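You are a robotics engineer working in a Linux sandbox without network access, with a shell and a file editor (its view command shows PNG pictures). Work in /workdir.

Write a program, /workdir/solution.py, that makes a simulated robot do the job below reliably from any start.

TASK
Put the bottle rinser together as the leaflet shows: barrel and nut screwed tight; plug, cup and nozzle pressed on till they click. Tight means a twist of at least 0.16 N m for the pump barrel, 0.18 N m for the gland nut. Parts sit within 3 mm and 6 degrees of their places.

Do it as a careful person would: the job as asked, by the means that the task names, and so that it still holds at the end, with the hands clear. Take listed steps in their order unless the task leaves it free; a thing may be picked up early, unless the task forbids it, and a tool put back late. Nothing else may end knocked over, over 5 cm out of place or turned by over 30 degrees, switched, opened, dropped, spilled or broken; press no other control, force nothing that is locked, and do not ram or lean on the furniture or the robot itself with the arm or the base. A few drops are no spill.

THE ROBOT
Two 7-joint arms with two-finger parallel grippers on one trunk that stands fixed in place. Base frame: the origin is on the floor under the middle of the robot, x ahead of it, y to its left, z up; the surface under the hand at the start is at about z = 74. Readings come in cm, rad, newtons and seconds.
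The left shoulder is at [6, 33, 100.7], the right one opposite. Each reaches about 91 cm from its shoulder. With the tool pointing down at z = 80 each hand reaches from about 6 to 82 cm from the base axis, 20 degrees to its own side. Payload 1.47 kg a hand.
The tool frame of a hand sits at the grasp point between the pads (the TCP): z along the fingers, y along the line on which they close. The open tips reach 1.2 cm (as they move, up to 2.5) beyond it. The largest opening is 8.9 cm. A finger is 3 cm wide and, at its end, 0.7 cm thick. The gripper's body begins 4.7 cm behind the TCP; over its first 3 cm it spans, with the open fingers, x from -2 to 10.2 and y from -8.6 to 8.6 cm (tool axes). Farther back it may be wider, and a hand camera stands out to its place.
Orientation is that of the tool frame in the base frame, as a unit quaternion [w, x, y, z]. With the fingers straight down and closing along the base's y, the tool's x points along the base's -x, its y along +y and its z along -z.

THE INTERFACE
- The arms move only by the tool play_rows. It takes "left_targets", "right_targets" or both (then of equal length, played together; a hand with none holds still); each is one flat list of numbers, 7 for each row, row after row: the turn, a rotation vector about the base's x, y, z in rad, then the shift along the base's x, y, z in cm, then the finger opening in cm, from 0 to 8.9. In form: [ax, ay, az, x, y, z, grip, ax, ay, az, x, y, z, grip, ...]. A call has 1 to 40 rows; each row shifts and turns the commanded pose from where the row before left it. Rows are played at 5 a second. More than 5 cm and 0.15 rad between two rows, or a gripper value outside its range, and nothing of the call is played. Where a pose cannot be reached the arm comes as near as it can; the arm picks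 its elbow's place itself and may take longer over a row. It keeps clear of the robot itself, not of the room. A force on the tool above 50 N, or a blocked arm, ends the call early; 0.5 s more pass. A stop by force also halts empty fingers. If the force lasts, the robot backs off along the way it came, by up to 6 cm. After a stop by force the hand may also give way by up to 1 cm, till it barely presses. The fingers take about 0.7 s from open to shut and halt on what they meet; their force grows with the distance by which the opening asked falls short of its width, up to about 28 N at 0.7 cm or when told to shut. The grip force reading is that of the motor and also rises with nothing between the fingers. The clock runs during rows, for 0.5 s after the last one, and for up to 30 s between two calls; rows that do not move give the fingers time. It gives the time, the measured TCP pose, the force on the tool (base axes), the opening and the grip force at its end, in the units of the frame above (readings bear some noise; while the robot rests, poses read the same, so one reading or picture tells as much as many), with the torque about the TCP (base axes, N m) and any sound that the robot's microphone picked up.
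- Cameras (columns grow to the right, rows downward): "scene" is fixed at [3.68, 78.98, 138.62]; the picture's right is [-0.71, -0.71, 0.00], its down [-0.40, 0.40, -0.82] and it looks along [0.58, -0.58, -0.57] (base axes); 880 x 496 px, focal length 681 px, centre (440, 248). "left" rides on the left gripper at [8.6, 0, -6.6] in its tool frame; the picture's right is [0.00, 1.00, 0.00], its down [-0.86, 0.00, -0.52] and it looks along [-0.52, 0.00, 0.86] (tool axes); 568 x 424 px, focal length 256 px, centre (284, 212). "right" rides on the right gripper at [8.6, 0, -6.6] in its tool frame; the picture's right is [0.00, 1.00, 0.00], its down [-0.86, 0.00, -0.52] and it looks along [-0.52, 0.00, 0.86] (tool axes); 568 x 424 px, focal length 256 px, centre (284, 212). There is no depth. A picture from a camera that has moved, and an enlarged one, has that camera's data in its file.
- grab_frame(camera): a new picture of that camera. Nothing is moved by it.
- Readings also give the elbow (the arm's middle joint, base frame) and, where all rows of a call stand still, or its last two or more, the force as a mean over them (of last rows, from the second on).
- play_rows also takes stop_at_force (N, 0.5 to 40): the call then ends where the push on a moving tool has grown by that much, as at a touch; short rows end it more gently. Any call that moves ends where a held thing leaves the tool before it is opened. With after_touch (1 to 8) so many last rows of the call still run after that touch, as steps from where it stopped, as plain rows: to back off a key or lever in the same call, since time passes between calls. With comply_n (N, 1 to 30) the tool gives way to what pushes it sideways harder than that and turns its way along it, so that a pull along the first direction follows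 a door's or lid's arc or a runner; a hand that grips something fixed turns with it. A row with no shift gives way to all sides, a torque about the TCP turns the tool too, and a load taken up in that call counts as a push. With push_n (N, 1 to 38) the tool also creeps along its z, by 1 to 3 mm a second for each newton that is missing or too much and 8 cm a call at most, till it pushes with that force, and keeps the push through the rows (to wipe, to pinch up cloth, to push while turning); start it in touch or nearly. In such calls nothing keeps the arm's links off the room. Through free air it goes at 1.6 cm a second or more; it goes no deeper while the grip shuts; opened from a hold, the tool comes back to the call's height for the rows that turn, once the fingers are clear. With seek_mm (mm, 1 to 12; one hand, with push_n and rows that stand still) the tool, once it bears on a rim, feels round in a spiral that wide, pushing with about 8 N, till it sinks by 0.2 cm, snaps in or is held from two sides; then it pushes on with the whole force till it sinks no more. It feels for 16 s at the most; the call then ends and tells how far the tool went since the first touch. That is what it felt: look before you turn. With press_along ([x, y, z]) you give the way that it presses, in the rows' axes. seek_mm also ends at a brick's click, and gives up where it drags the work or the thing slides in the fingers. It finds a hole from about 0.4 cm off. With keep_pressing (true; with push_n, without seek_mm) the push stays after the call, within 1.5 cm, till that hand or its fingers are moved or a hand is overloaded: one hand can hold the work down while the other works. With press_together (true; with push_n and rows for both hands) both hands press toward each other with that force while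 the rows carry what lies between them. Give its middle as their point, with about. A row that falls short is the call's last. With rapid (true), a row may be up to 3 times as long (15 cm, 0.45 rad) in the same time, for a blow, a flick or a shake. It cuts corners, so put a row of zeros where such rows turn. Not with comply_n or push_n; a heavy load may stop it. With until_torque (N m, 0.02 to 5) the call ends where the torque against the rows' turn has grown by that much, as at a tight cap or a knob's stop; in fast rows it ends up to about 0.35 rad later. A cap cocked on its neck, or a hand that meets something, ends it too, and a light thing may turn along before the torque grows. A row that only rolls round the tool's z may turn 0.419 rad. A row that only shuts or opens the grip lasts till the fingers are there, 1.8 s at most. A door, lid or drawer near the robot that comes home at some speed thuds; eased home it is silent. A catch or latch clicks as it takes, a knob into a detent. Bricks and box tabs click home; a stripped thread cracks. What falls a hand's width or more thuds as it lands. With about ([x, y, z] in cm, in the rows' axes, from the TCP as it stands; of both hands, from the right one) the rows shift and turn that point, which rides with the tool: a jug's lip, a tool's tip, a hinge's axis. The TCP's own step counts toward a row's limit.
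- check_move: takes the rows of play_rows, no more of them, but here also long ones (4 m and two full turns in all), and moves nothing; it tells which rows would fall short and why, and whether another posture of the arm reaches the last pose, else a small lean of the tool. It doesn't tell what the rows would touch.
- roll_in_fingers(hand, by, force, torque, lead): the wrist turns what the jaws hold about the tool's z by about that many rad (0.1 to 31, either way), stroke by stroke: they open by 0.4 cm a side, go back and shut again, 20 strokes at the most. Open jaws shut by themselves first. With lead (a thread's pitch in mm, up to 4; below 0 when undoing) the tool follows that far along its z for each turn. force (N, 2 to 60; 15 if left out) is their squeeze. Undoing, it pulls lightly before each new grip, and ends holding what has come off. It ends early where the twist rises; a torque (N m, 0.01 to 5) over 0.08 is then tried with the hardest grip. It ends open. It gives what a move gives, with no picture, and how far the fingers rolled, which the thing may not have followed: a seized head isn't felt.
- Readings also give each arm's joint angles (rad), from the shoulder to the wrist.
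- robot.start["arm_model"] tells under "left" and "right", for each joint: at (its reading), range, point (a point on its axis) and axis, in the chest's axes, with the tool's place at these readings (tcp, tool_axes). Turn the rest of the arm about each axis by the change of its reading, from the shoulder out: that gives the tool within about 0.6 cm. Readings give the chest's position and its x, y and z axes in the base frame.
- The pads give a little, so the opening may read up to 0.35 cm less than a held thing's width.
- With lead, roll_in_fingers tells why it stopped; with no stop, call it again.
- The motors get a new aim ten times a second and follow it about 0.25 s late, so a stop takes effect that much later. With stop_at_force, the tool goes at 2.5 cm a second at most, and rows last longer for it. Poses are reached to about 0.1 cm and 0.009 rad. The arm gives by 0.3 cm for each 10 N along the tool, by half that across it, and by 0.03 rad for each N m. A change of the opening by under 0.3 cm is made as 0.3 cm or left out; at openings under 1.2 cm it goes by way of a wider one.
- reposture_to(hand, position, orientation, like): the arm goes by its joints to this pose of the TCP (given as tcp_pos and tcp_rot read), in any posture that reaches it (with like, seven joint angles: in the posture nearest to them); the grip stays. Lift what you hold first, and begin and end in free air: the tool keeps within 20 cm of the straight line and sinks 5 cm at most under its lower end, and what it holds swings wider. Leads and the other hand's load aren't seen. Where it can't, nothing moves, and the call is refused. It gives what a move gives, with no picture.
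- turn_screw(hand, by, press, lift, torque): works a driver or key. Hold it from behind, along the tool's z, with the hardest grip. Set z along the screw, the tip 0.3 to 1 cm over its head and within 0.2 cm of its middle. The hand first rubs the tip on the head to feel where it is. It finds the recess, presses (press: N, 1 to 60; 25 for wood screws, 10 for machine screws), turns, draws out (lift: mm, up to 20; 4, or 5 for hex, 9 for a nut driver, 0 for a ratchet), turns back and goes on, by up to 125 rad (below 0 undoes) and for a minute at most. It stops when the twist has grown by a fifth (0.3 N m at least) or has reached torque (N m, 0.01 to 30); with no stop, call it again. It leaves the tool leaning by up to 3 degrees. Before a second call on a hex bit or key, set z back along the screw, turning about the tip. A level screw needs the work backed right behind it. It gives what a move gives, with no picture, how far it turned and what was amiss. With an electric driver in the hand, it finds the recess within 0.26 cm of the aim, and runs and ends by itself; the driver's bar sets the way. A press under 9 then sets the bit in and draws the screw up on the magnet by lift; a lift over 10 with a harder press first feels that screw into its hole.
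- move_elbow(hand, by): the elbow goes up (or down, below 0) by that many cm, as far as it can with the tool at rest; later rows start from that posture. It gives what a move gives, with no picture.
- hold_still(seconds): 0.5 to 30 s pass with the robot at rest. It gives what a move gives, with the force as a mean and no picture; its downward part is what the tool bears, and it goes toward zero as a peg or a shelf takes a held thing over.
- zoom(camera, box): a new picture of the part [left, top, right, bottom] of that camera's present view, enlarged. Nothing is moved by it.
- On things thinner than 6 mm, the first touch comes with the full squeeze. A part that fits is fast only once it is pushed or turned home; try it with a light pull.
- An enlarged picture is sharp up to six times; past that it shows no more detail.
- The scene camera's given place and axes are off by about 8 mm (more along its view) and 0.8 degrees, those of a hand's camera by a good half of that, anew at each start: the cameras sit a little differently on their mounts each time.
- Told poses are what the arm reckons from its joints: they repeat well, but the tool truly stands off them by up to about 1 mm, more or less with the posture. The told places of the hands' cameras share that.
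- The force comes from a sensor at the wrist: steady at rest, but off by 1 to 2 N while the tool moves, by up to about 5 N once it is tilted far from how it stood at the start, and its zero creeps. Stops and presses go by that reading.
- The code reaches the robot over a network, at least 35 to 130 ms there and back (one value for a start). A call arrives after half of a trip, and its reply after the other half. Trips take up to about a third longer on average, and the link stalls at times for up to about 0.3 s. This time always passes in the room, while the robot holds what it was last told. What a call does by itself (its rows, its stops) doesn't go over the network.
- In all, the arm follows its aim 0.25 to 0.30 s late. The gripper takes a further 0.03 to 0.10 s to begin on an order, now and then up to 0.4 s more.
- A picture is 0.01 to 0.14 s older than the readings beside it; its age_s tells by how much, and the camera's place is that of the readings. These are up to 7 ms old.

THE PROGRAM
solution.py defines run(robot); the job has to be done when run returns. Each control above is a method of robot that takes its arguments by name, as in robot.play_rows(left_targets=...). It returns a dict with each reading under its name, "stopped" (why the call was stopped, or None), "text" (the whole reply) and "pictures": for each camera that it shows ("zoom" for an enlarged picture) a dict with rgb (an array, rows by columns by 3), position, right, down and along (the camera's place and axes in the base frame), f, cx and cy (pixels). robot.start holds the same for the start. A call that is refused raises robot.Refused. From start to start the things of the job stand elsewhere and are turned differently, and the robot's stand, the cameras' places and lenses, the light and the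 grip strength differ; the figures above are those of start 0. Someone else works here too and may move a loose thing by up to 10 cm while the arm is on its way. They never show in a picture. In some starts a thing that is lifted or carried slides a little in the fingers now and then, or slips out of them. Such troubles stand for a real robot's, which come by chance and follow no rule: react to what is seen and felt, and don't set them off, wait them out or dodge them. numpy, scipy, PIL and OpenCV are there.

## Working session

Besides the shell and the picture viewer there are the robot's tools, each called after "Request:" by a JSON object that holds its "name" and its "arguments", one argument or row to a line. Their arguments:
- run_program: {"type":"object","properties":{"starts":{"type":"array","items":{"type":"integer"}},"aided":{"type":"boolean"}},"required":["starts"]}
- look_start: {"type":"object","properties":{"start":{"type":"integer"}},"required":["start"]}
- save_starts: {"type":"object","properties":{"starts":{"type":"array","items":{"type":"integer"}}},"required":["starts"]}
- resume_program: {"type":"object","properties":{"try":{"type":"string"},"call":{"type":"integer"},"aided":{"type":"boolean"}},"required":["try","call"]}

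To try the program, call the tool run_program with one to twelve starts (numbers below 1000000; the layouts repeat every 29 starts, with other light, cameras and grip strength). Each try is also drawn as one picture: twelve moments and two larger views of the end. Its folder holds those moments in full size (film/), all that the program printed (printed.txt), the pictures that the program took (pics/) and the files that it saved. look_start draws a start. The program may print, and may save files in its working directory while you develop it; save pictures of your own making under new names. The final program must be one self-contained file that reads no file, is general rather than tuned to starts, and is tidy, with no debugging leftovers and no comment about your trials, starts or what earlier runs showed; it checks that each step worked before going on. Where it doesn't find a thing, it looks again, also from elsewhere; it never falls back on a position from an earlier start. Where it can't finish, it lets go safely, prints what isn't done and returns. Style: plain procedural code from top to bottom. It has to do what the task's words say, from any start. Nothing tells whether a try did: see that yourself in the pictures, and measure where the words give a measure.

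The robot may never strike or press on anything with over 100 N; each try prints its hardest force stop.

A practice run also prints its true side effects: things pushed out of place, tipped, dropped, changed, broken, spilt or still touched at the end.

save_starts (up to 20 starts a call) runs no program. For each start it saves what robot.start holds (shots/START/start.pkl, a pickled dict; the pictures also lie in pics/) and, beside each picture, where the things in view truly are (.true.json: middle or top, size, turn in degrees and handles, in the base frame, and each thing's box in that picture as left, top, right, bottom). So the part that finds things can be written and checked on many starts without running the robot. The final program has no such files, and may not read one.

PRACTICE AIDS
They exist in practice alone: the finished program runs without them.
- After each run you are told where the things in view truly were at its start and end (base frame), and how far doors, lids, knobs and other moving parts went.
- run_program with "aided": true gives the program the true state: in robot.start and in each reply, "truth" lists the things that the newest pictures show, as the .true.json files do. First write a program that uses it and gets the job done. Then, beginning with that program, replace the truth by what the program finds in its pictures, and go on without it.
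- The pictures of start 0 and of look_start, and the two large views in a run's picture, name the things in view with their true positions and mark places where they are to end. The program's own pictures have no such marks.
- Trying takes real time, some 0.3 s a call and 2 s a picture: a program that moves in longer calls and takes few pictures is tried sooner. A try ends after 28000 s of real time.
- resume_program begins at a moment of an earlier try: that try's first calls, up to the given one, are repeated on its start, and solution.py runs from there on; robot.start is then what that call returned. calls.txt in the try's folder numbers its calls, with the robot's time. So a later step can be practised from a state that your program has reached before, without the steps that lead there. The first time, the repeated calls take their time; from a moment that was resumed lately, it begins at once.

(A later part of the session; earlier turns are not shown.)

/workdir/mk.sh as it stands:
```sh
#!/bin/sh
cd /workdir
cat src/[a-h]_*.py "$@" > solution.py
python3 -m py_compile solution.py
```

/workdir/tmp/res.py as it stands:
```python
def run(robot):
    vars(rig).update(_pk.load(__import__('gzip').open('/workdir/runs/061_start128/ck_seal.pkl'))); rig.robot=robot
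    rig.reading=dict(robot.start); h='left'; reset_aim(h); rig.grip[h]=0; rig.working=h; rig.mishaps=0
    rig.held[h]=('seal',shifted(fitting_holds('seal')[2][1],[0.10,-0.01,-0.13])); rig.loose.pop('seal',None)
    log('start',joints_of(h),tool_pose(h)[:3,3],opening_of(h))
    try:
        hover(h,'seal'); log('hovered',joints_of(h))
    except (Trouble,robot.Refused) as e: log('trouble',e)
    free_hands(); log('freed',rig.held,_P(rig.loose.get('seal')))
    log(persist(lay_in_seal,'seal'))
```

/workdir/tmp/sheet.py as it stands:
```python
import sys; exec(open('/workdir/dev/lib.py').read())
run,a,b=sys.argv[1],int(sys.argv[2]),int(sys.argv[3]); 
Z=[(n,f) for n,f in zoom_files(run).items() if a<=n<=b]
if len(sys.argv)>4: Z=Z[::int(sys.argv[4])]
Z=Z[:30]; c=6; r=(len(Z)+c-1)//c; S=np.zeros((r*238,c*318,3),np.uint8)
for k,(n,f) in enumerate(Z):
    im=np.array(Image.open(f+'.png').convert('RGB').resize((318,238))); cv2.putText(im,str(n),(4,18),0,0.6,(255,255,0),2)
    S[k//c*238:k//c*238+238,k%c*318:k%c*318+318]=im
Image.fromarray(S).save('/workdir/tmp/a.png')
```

View /workdir/tmp/a117.png

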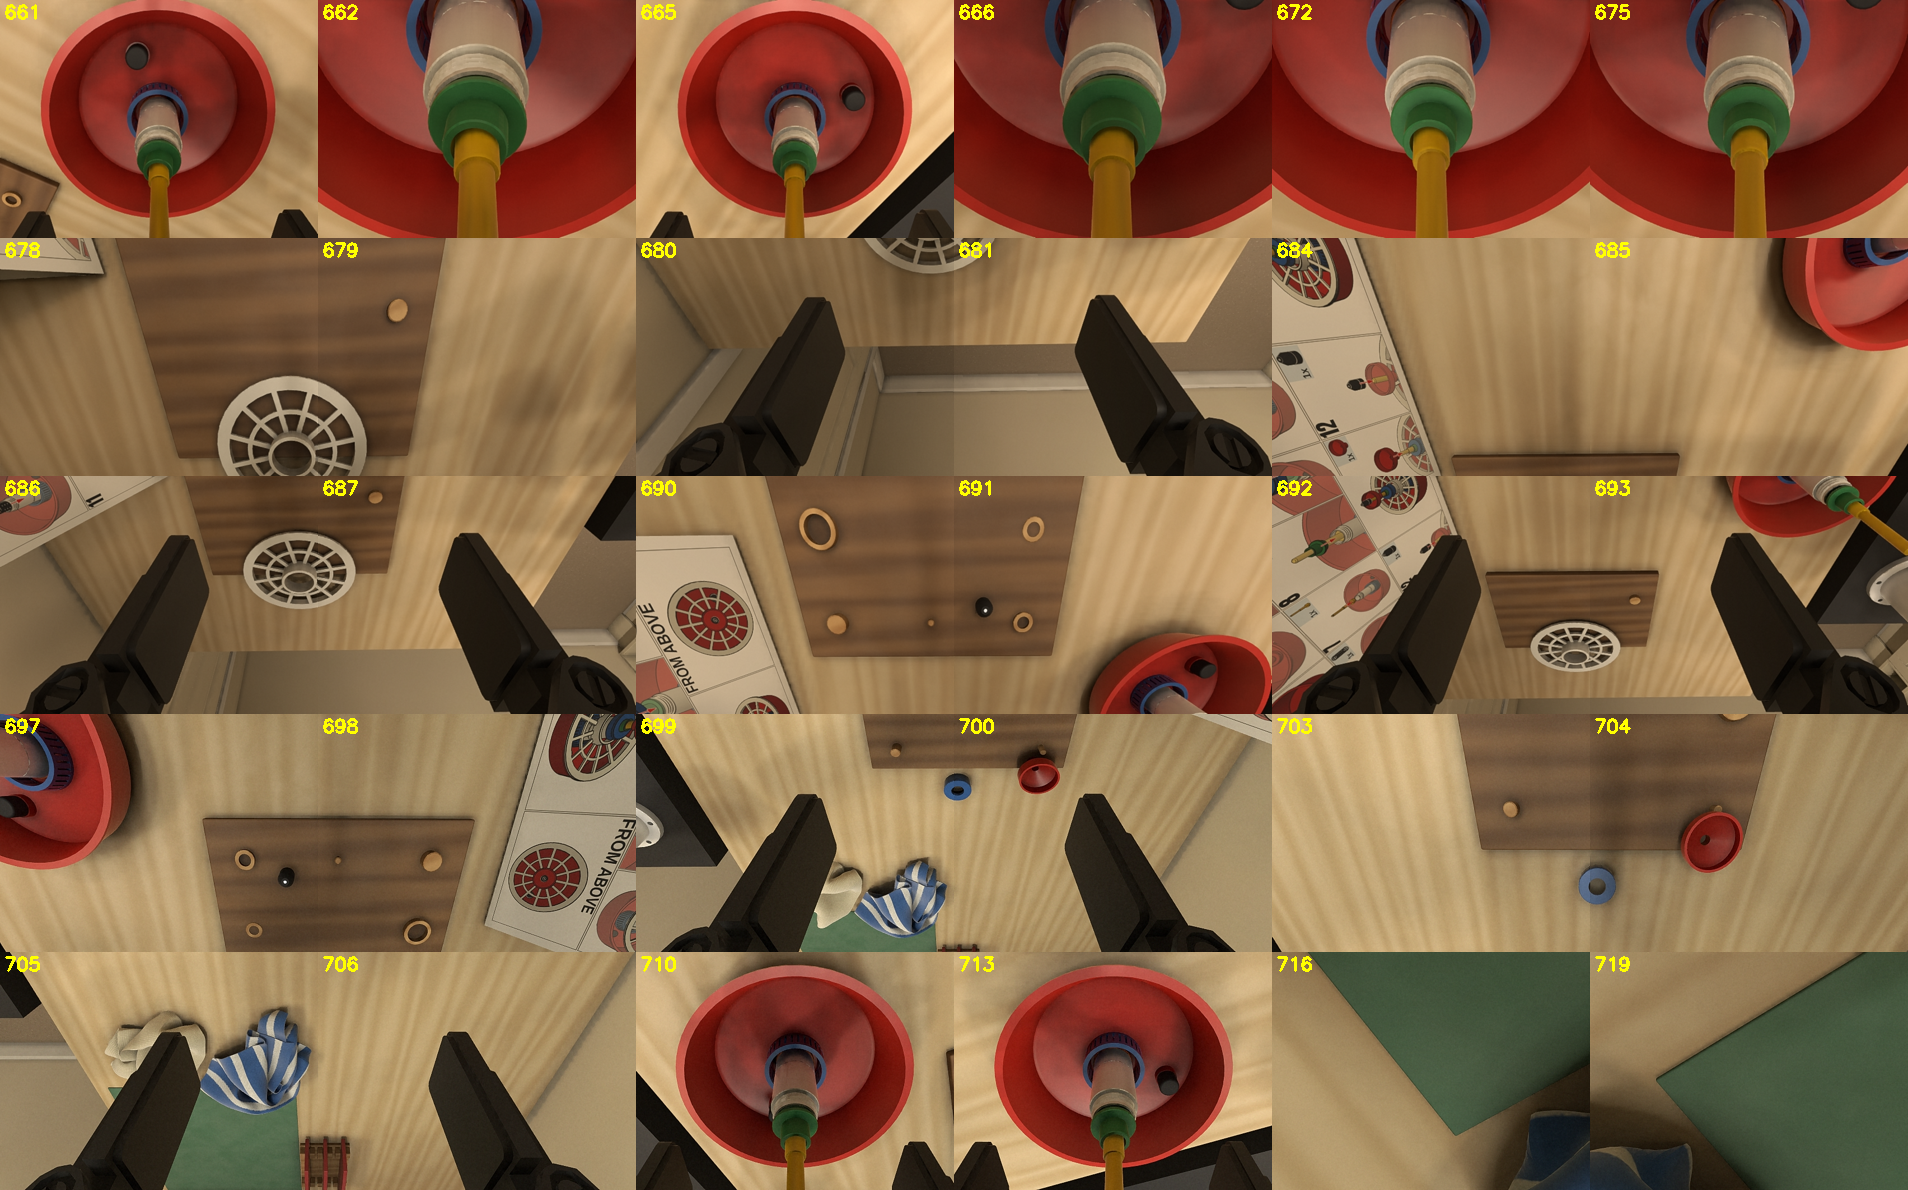

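```bash
cd /workdir && sed -n 610,660p runs/067_start117/calls.txt | tr '\n' ';'; python3 tmp/sheet.py 067_start117 590 667; cp tmp/a.png tmp/a117.png; echo; sed -n 660,800p runs/067_start122/calls.txt | tr '\n' ';'; python3 tmp/sheet.py 067_start122 660 800; cp tmp/a.png tmp/a122.png
```

```text
610 931.2 s play_rows;611 932.4 s play_rows;612 933.5 s play_rows;613 934.5 s play_rows;614 937.6 s play_rows;615 938.6 s hold_still;616 938.8 s zoom;617 938.9 s zoom;618 942.4 s play_rows;619 943.5 s hold_still;620 943.6 s zoom;621 943.8 s zoom;622 947.6 s play_rows;623 948.5 s play_rows;624 949.6 s hold_still;625 949.7 s zoom;626 952.8 s play_rows;627 953.9 s hold_still;628 954.0 s zoom;629 956.2 s play_rows;630 957.3 s hold_still;631 957.4 s zoom;632 958.8 s play_rows;633 960.6 s play_rows;634 961.7 s hold_still;635 963.0 s play_rows;636 964.4 s play_rows;637 965.5 s hold_still;638 965.6 s zoom;639 968.2 s play_rows;640 971.9 s play_rows;641 973.0 s hold_still;642 973.1 s zoom;643 973.6 s zoom;644 973.8 s zoom;645 974.8 s play_rows;646 977.4 s play_rows;647 978.3 s play_rows;648 979.4 s hold_still;649 980.5 s play_rows;650 981.6 s hold_still;651 986.6 s play_rows;652 987.7 s hold_still;653 989.0 s play_rows;654 990.3 s play_rows;655 991.3 s play_rows;656 992.7 s play_rows;657 997.2 s play_rows;658 1001.1 s play_rows;659 1002.0 s play_rows;660 1003.1 s hold_still;
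660 1009.8 s hold_still;661 1009.9 s zoom;662 1010.4 s zoom;663 1010.7 s zoom;664 1011.7 s play_rows;665 1017.1 s play_rows;666 1018.0 s play_rows;667 1019.2 s hold_still;668 1020.3 s play_rows;669 1021.4 s hold_still;670 1022.9 s play_rows;671 1024.0 s hold_still;672 1025.3 s play_rows;673 1026.5 s hold_still;674 1026.6 s zoom;675 1028.2 s play_rows;676 1029.5 s play_rows;677 1030.6 s hold_still;678 1030.8 s zoom;679 1031.4 s zoom;680 1031.6 s zoom;681 1032.8 s play_rows;682 1038.2 s play_rows;683 1039.1 s play_rows;684 1040.3 s hold_still;685 1041.8 s play_rows;686 1042.9 s hold_still;687 1044.2 s play_rows;688 1045.3 s hold_still;689 1045.5 s zoom;690 1047.1 s play_rows;691 1048.4 s play_rows;692 1049.5 s hold_still;693 1049.6 s zoom;694 1050.2 s zoom;695 1050.4 s zoom;696 1051.5 s play_rows;697 1056.9 s play_rows;698 1057.8 s play_rows;699 1058.9 s hold_still;700 1060.0 s play_rows;701 1061.1 s hold_still;702 1062.6 s play_rows;703 1063.7 s hold_still;704 1065.0 s play_rows;705 1066.1 s hold_still;706 1066.4 s zoom;707 1068.0 s play_rows;708 1069.3 s play_rows;709 1070.5 s hold_still;710 1070.6 s zoom;711 1071.1 s zoom;712 1071.4 s zoom;713 1072.4 s play_rows;714 1074.3 s play_rows;715 1075.5 s hold_still;716 1076.7 s play_rows;717 1077.9 s hold_still;718 1078.0 s zoom;719 1079.4 s play_rows;720 1080.5 s hold_still;721 1082.1 s hold_still;722 1083.1 s play_rows;723 1084.0 s play_rows;724 1089.5 s play_rows;725 1090.4 s play_rows;726 1091.5 s hold_still;727 1091.6 s zoom;728 1091.9 s zoom;729 1093.6 s hold_still;730 1094.5 s play_rows;731 1095.3 s play_rows;732 1097.3 s play_rows;733 1098.5 s hold_still;734 1098.6 s zoom;735 1101.7 s play_rows;736 1102.8 s hold_still;737 1103.0 s zoom;738 1105.6 s play_rows;739 1106.7 s hold_still;740 1106.8 s zoom;741 1110.1 s play_rows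;742 1111.2 s hold_still;743 1111.4 s zoom;744 1116.4 s play_rows;745 1118.8 s play_rows;746 1120.0 s hold_still;747 1120.2 s zoom;748 1120.3 s zoom;749 1120.5 s zoom;750 1120.6 s zoom;751 1123.7 s play_rows;752 1124.8 s hold_still;753 1125.0 s zoom;754 1125.1 s zoom;755 1125.3 s zoom;756 1125.4 s zoom;757 1127.9 s play_rows;758 1129.0 s hold_still;759 1129.2 s zoom;760 1129.3 s zoom;761 1129.5 s zoom;762 1129.6 s zoom;763 1134.2 s play_rows;764 1137.9 s play_rows;765 1139.0 s hold_still;766 1139.2 s zoom;767 1139.3 s zoom;768 1139.5 s zoom;769 1139.6 s zoom;770 1142.0 s play_rows;771 1143.1 s hold_still;772 1143.2 s zoom;773 1143.4 s zoom;774 1143.6 s zoom;775 1143.7 s zoom;776 1146.7 s play_rows;777 1147.8 s hold_still;778 1147.9 s zoom;779 1151.1 s play_rows;780 1152.2 s hold_still;781 1152.4 s zoom;782 1162.3 s play_rows;783 1164.6 s play_rows;784 1165.7 s hold_still;785 1165.9 s zoom;786 1168.6 s play_rows;787 1169.5 s play_rows;788 1170.6 s hold_still;789 1170.7 s zoom;790 1181.9 s hold_still;791 1182.8 s play_rows;792 1183.7 s play_rows;793 1184.7 s play_rows;794 1187.8 s play_rows;795 1188.9 s hold_still;796 1189.1 s zoom;797 1192.7 s play_rows;798 1193.6 s play_rows;799 1194.7 s hold_still;800 1194.9 s zoom;
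```

View /workdir/tmp/a117.png

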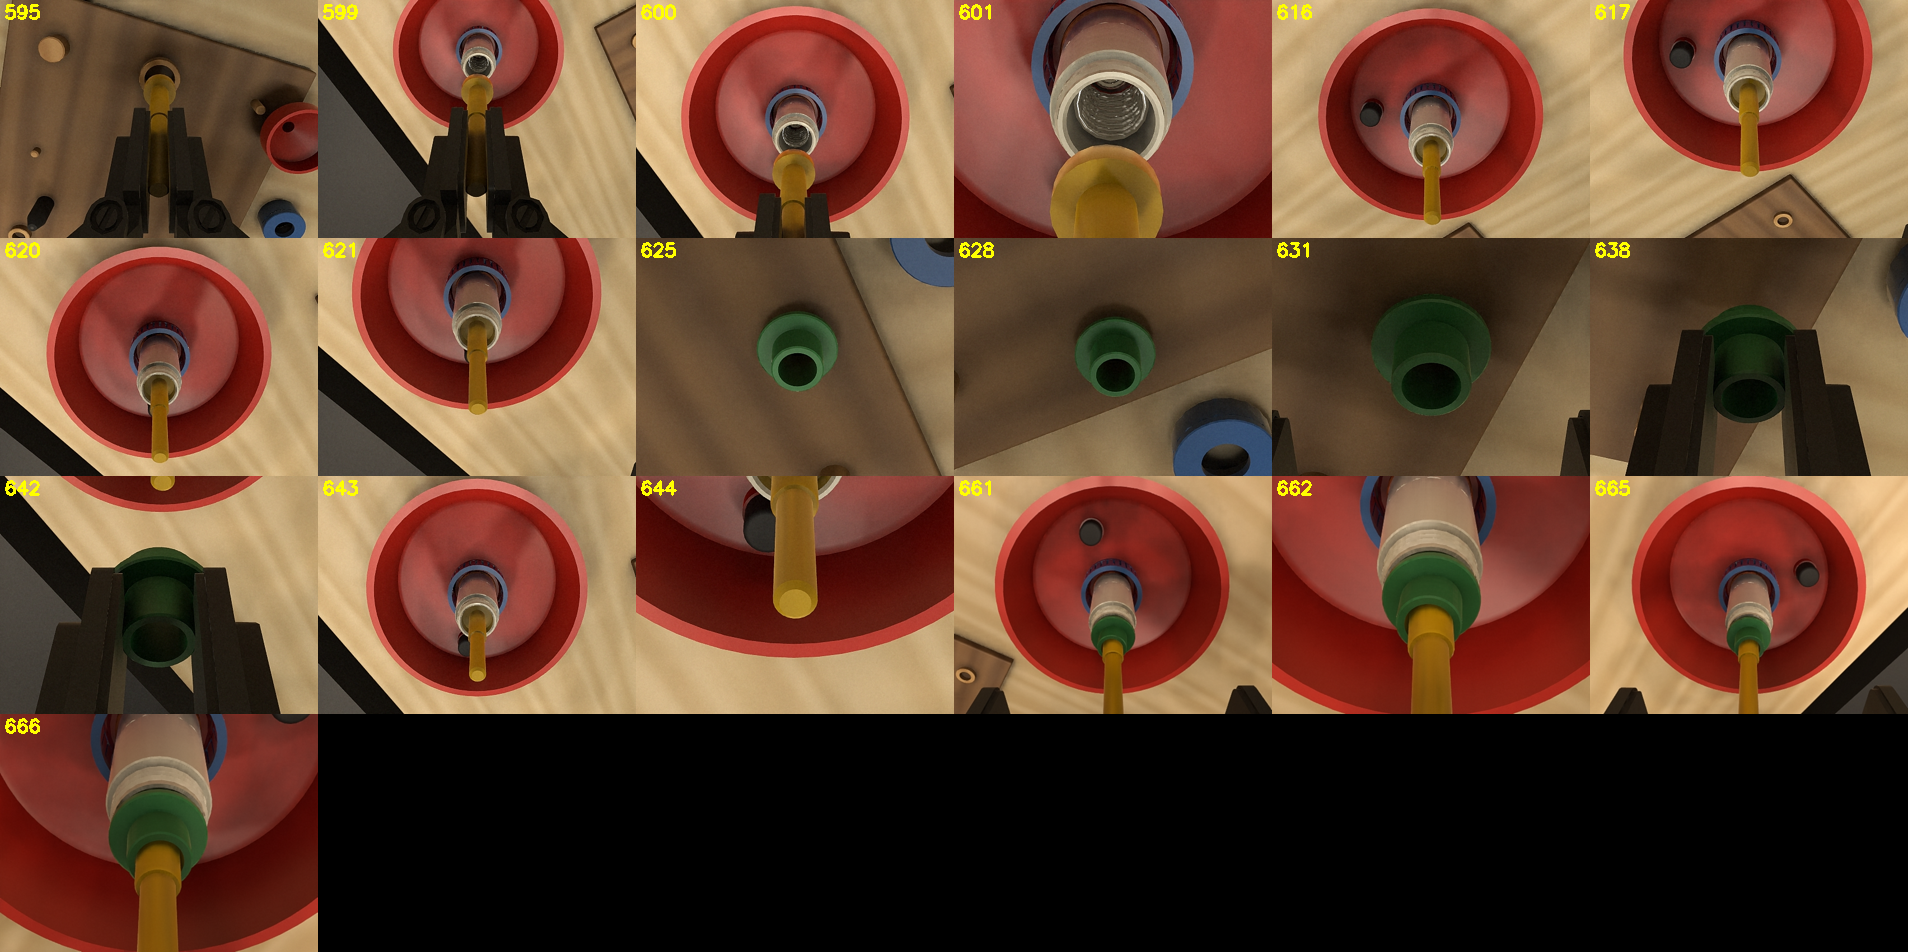

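View /workdir/tmp/a122.png

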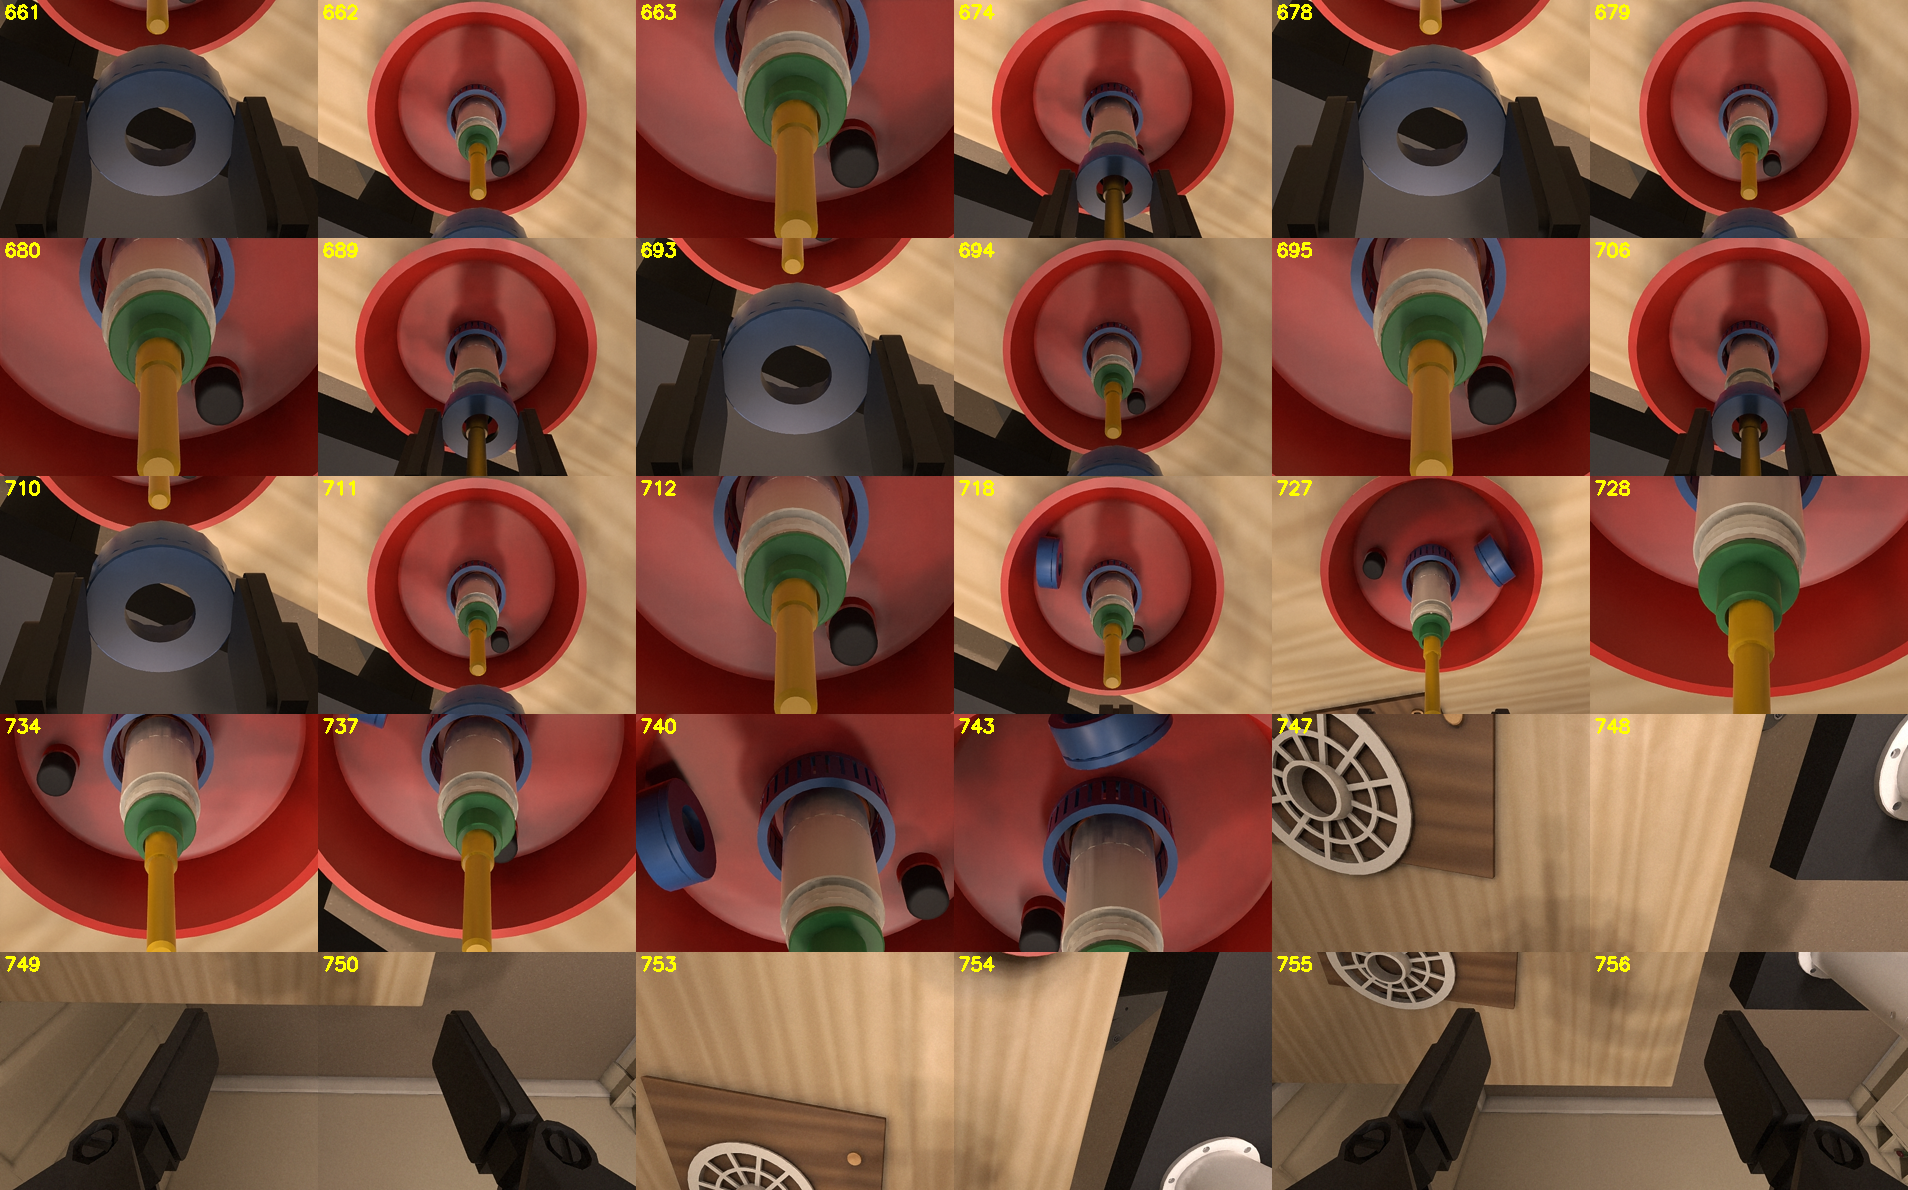

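```bash
cd /workdir && cat dev/lib.py; sed -n 560,660p runs/067_start122/calls.txt | tr '\n' ';'; python3 tmp/sheet.py 067_start122 570 664; cp tmp/a.png tmp/a122.png
```

```text
import sys,glob,json,pickle
for f in sorted(x[9:] for x in glob.glob('/workdir/src/*.py'))+['dev/tools.py']: exec(compile(open('/workdir/'+f).read(),f,'exec'))
NAMES={'rinser bowl':'bowl','strainer ring':'strainer','seal ring':'seal','valve ball':'ball','spring':'spring','plunger':'plunger','guide bush':'bush','drip grid':'grid','drain plug':'plug','pump barrel':'barrel','gland nut':'nut','bottle cup':'cup','spray nozzle':'nozzle'}
STARTS=(0,1,2,3,5,6,7,8,9,10,11,12,13,15)
def dataset(s,calibrated=True):
    d=pickle.load(open(f'/workdir/data/sv/{s}.pkl','rb'))
    D=SimpleNamespace(s=s,wide=[SimpleNamespace(**v) for v in d['views']],close={n:[SimpleNamespace(**v) for v in vs] for n,vs in d['close'].items()},truth={NAMES.get(k,k):t for k,t in d['truth'].items()},mount=d['mount'],start=d['start'],pictures=d['pictures'])
    if calibrated:
        D.mount=pickle.load(open(f'/workdir/data/sv/m{s}.pkl','rb'))
        for v in D.wide+sum(D.close.values(),[]): v.camera=v.tool@D.mount[v.hand]
    D.upright={n:frame([*t['centre'][:2],t['foot_top_z'][0]]) for n,t in D.truth.items() if n in SECTIONS and t['tilt']==0}
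    return D
import gzip
rig.mishaps=0
def restore(run,step):
    vars(rig).update(pickle.load(gzip.open(f'/workdir/runs/{run}/ck_{step}.pkl')))
def views_in(path): return [SimpleNamespace(**v) for v in pickle.load(open(path,'rb'))]
import re,os,functools
from PIL import Image
@functools.cache
def zoom_files(run):
    calls=[int(l.split()[0]) for l in open(f'/workdir/runs/{run}/calls.txt') if l.split()[-1]=='zoom']
    return dict(zip(calls,sorted((f[:-4] for f in glob.glob(f'/workdir/runs/{run}/pics/*_zoom.png')),key=lambda f:int(f.split('/')[-1][:-5]))))
def pic_at(run,n):
    p=zoom_files(run)[n]; d=json.load(open(p+'.json')); d['rgb']=np.array(Image.open(p+'.png').convert('RGB')); return d
@functools.cache
def mounts_of(run):
    off={}; mount=None
    for f in glob.glob(f'/workdir/runs/{run}/ck_*.pkl'):
        d=pickle.load(gzip.open(f)); step=f.split('ck_')[1][:-4]; h=d['working']
        n=int(re.findall(r'#(\d+)\] == \w+ '+step,open(f'/workdir/runs/{run}/log.txt').read())[-1])
        if step!='bowl': mount=d['mount']
        if n in zoom_files(run) and h:
            c=camera_pose(pic_at(run,n)); off[h]=inverse(frame(d['reading'][h+'_tcp_pos'],c[:3,:3]@CAMERA_AXES.T))@c
    return off,mount
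def view_at(run,n,hand,opening=8.9):
    off,mount=mounts_of(run); p=pic_at(run,n); tool=camera_pose(p)@inverse(off[hand])
    return SimpleNamespace(hand=hand,rgb=p['rgb'],f=p['f'],blurred={},tool=tool,centre=np.array([p['cx'],p['cy']])-0.5,camera=tool@mount[hand],opening=opening)
def zooms_before(run,n,k=2):
    return [m for m in range(n-12,n+1) if m in zoom_files(run)][-k:]
def P(T): return f'{T[:3,3].round(2)} t{np.degrees(tilt_of(T)):.1f}'
def first_survey(run):
    calls=sorted(zoom_files(run))[:20]; V=[]
    for k in range(5):
        t=[view_at(run,n,'left' if k<3 else 'right') for n in calls[4*k:4*k+4]]
        t[0].rgb=np.vstack([np.hstack([x.rgb for x in t[j:j+2]]) for j in (0,2)]); V.append(t[0])
    return V
560 879.2 s hold_still;561 880.7 s play_rows;562 882.1 s play_rows;563 883.3 s hold_still;564 883.4 s zoom;565 886.2 s play_rows;566 889.9 s play_rows;567 891.0 s hold_still;568 891.1 s zoom;569 891.6 s zoom;570 891.9 s zoom;571 892.9 s play_rows;572 895.8 s play_rows;573 896.6 s play_rows;574 898.0 s hold_still;575 899.1 s play_rows;576 900.2 s hold_still;577 901.3 s play_rows;578 902.4 s hold_still;579 903.5 s play_rows;580 904.7 s hold_still;581 905.8 s play_rows;582 906.9 s hold_still;583 908.0 s play_rows;584 909.1 s hold_still;585 910.2 s play_rows;586 911.3 s hold_still;587 916.5 s play_rows;588 917.6 s hold_still;589 918.9 s play_rows;590 920.2 s play_rows;591 921.3 s play_rows;592 922.7 s play_rows;593 923.8 s play_rows;594 924.9 s play_rows;595 926.0 s hold_still;596 926.1 s zoom;597 926.3 s zoom;598 929.9 s play_rows;599 931.0 s hold_still;600 931.1 s zoom;601 931.3 s zoom;602 935.2 s play_rows;603 936.3 s hold_still;604 936.5 s zoom;605 940.0 s play_rows;606 941.1 s hold_still;607 941.2 s zoom;608 944.0 s play_rows;609 945.2 s hold_still;610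 945.3 s zoom;611 946.6 s play_rows;612 949.0 s play_rows;613 950.1 s hold_still;614 951.4 s play_rows;615 953.4 s play_rows;616 954.6 s hold_still;617 954.7 s zoom;618 957.4 s play_rows;619 959.6 s play_rows;620 960.8 s hold_still;621 960.9 s zoom;622 961.5 s zoom;623 961.7 s zoom;624 962.7 s play_rows;625 968.2 s play_rows;626 969.1 s play_rows;627 970.2 s hold_still;628 971.3 s play_rows;629 972.4 s hold_still;630 973.5 s play_rows;631 974.6 s hold_still;632 975.7 s play_rows;633 976.9 s hold_still;634 977.9 s play_rows;635 979.1 s hold_still;636 980.2 s play_rows;637 981.3 s hold_still;638 982.9 s play_rows;639 984.0 s hold_still;640 985.3 s play_rows;641 986.4 s hold_still;642 986.7 s zoom;643 988.3 s play_rows;644 989.8 s play_rows;645 990.9 s hold_still;646 991.1 s zoom;647 991.6 s zoom;648 991.9 s zoom;649 992.9 s play_rows;650 998.4 s play_rows;651 999.3 s play_rows;652 1000.4 s hold_still;653 1001.9 s play_rows;654 1003.0 s hold_still;655 1004.3 s play_rows;656 1005.4 s hold_still;657 1005.5 s zoom;658 1007.2 s play_rows;659 1008.6 s play_rows;660 1009.8 s hold_still;
```

View /workdir/tmp/a122.png

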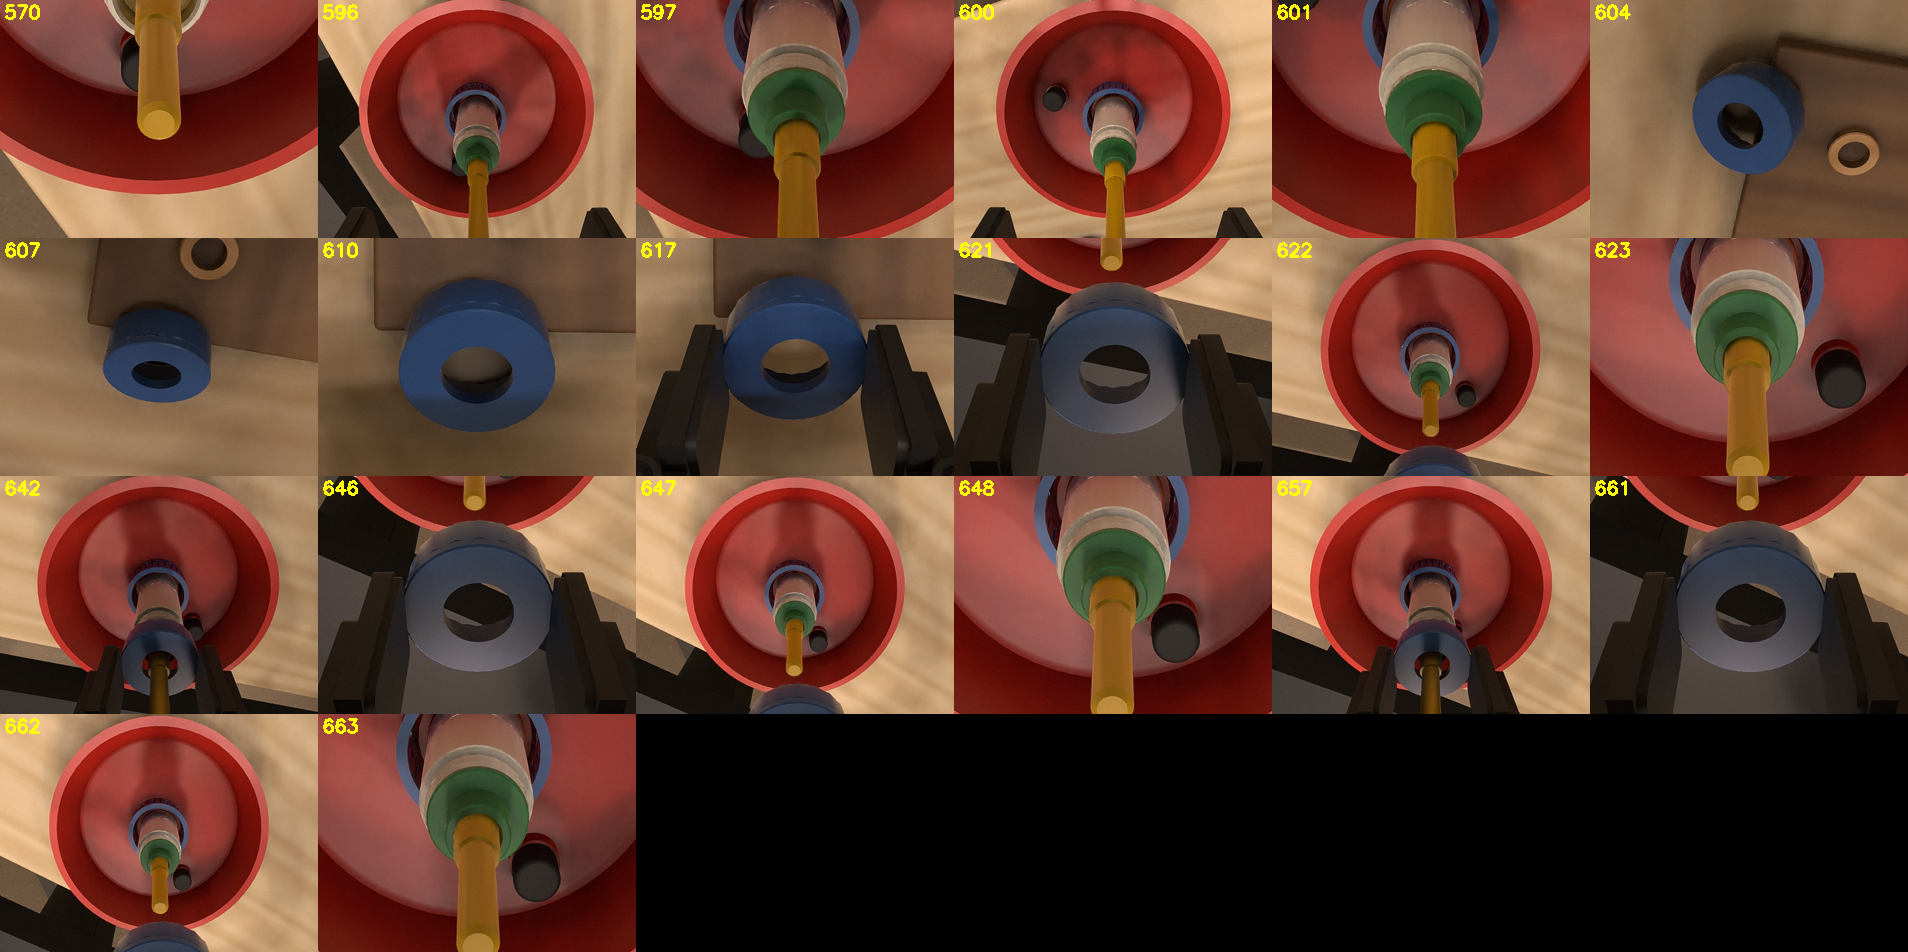

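```bash
cd /workdir && echo "UNTIL='nut'" > tmp/res.py && ./mk.sh dev/tools.py dev/trace.py tmp/res.py
```

```text
(no output)
```

Request:
{"name": "run_program", "arguments": {
  "starts": [117,122]
}}

```text
start 117: the program ran to its end; ended at 1262 s after 827 calls; force stops 0; side effects: none; picture: runs/068_start117/film.png
truly, at the start (base frame, cm): rinser bowl middle [68.4, 14.3, 77.0], turned -89.0 degrees; strainer ring middle [45.8, 46.2, 75.2], turned -173.0 degrees; seal ring middle [50.6, 35.6, 75.2], turned -99.0 degrees; valve ball middle [65.7, -5.9, 75.7], turned 95.0 degrees; spring middle [58.0, -13.6, 77.2], turned 60.0 degrees; plunger middle [73.5, -9.0, 79.7], turned 90.0 degrees; guide bush middle [60.1, -18.8, 76.1], turned 101.0 degrees; drip grid middle [64.0, 51.4, 76.2], turned -17.0 degrees; drain plug middle [59.4, -9.0, 76.2], turned 40.0 degrees; pump barrel middle [72.0, -2.8, 78.7], turned 148.0 degrees; gland nut middle [62.0, -25.3, 74.8], turned -148.0 degrees; bottle cup middle [72.8, -20.2, 76.8], turned -95.0 degrees; spray nozzle middle [57.9, -2.2, 76.3], turned -18.0 degrees; pump board middle [63.5, -9.0, 75.2], turned -90.0 degrees; grid board middle [64.0, 41.5, 74.8], turned -90.0 degrees; muslin middle [35.0, -53.3, 75.9], its own corners [[25.5, -57.3, 74.1], [29.8, -50.0, 74.1], [40.3, -50.8, 74.1], [34.4, -60.4, 74.2]], 23% lying open
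truly, at the end (base frame, cm): rinser bowl middle [36.4, 8.9, 77.0], turned -121.0 degrees; strainer ring middle [36.4, 9.0, 76.0], turned 86.0 degrees; seal ring middle [36.4, 8.9, 75.6], turned -123.0 degrees; valve ball middle [36.4, 9.1, 77.5], turned 113.0 degrees; spring middle [36.4, 9.0, 79.4], turned -61.0 degrees; plunger middle [36.3, 9.0, 86.4], turned 105.0 degrees; guide bush middle [36.3, 9.0, 83.9], turned 117.0 degrees; drip grid middle [64.0, 51.4, 76.2], turned -17.0 degrees; drain plug middle [32.0, 5.7, 76.0], turned 57.0 degrees; pump barrel middle [36.4, 8.9, 79.7], turned -144.0 degrees; gland nut middle [36.4, 8.9, 83.3], turned -144.0 degrees; bottle cup middle [72.8, -20.2, 76.8], turned -95.0 degrees; spray nozzle middle [57.9, -2.2, 76.3], turned -18.0 degrees; muslin middle [35.0, -53.3, 75.9], its own corners [[25.5, -57.3, 74.1], [29.8, -50.0, 74.1], [40.3, -50.8, 74.1], [34.4, -60.4, 74.2]], 23% lying open; blue glass cloth middle [52.6, -55.7, 76.0], its own corners [[52.3, -56.0, 74.1], [57.0, -44.0, 75.8], [57.8, -48.5, 77.1], [42.7, -61.3, 74.1]], 22% lying open; grid board middle [64.0, 41.5, 74.8], turned -90.0 degrees
the right hand was stopped: stopped in row 4 (right hand): the held thing left the tool; the commanded pose is now the measured one
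the fingers did not close on the spring
The rinser is together.

start 122: the program ran to its end; ended at 1148 s after 723 calls; force stops 0; side effects: none; picture: runs/068_start122/film.png
truly, at the start (base frame, cm): rinser bowl middle [71.9, 7.5, 77.0], turned -87.0 degrees; strainer ring middle [54.4, 40.9, 76.2], turned -6.0 degrees; seal ring middle [67.4, 20.8, 74.9], turned -99.0 degrees; valve ball middle [63.1, -30.7, 75.7], turned -95.0 degrees; spring middle [58.7, -14.8, 77.2], turned 66.0 degrees; plunger middle [78.7, -19.6, 79.7], turned 87.0 degrees; guide bush middle [69.2, -14.8, 76.1], turned 91.0 degrees; drip grid middle [71.4, 36.6, 76.2], turned 158.0 degrees; drain plug middle [63.2, -26.9, 76.2], turned -150.0 degrees; pump barrel middle [65.6, -2.6, 75.7], turned -180.0 degrees; gland nut middle [54.7, -8.9, 75.6], turned -129.0 degrees; bottle cup middle [76.3, -29.2, 76.8], turned -138.0 degrees; spray nozzle middle [59.8, -23.1, 76.3], turned 100.0 degrees; pump board middle [68.7, -19.1, 75.2], turned -93.0 degrees
truly, at the end (base frame, cm): rinser bowl middle [37.3, 0.3, 77.0], turned -139.0 degrees; strainer ring middle [37.3, 0.2, 76.0], turned -117.0 degrees; seal ring middle [37.2, 0.2, 75.6], turned -131.0 degrees; valve ball middle [37.3, 0.3, 77.5], turned -54.0 degrees; spring middle [37.2, 0.3, 79.4], turned 75.0 degrees; plunger middle [37.3, 0.3, 86.4], turned 111.0 degrees; guide bush middle [37.3, 0.3, 83.9], turned 64.0 degrees; drip grid middle [71.4, 36.6, 76.2], turned 158.0 degrees; drain plug middle [32.2, -1.5, 76.1], turned -129.0 degrees; pump barrel middle [37.3, 0.3, 79.7], turned -145.0 degrees; gland nut middle [37.3, 0.3, 83.3], turned -166.0 degrees; bottle cup middle [76.3, -29.2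, 76.8], turned -138.0 degrees; spray nozzle middle [59.8, -23.1, 76.3], turned 100.0 degrees; muslin middle [40.0, -63.3, 75.9], its own corners [[30.5, -67.3, 74.1], [34.8, -60.0, 74.1], [45.3, -60.8, 74.1], [39.4, -70.4, 74.2]], 23% lying open; blue glass cloth middle [57.6, -65.7, 76.0], its own corners [[57.3, -66.0, 74.1], [62.0, -54.0, 75.8], [62.8, -58.5, 77.1], [47.7, -71.3, 74.1]], 22% lying open
The rinser is together.
```

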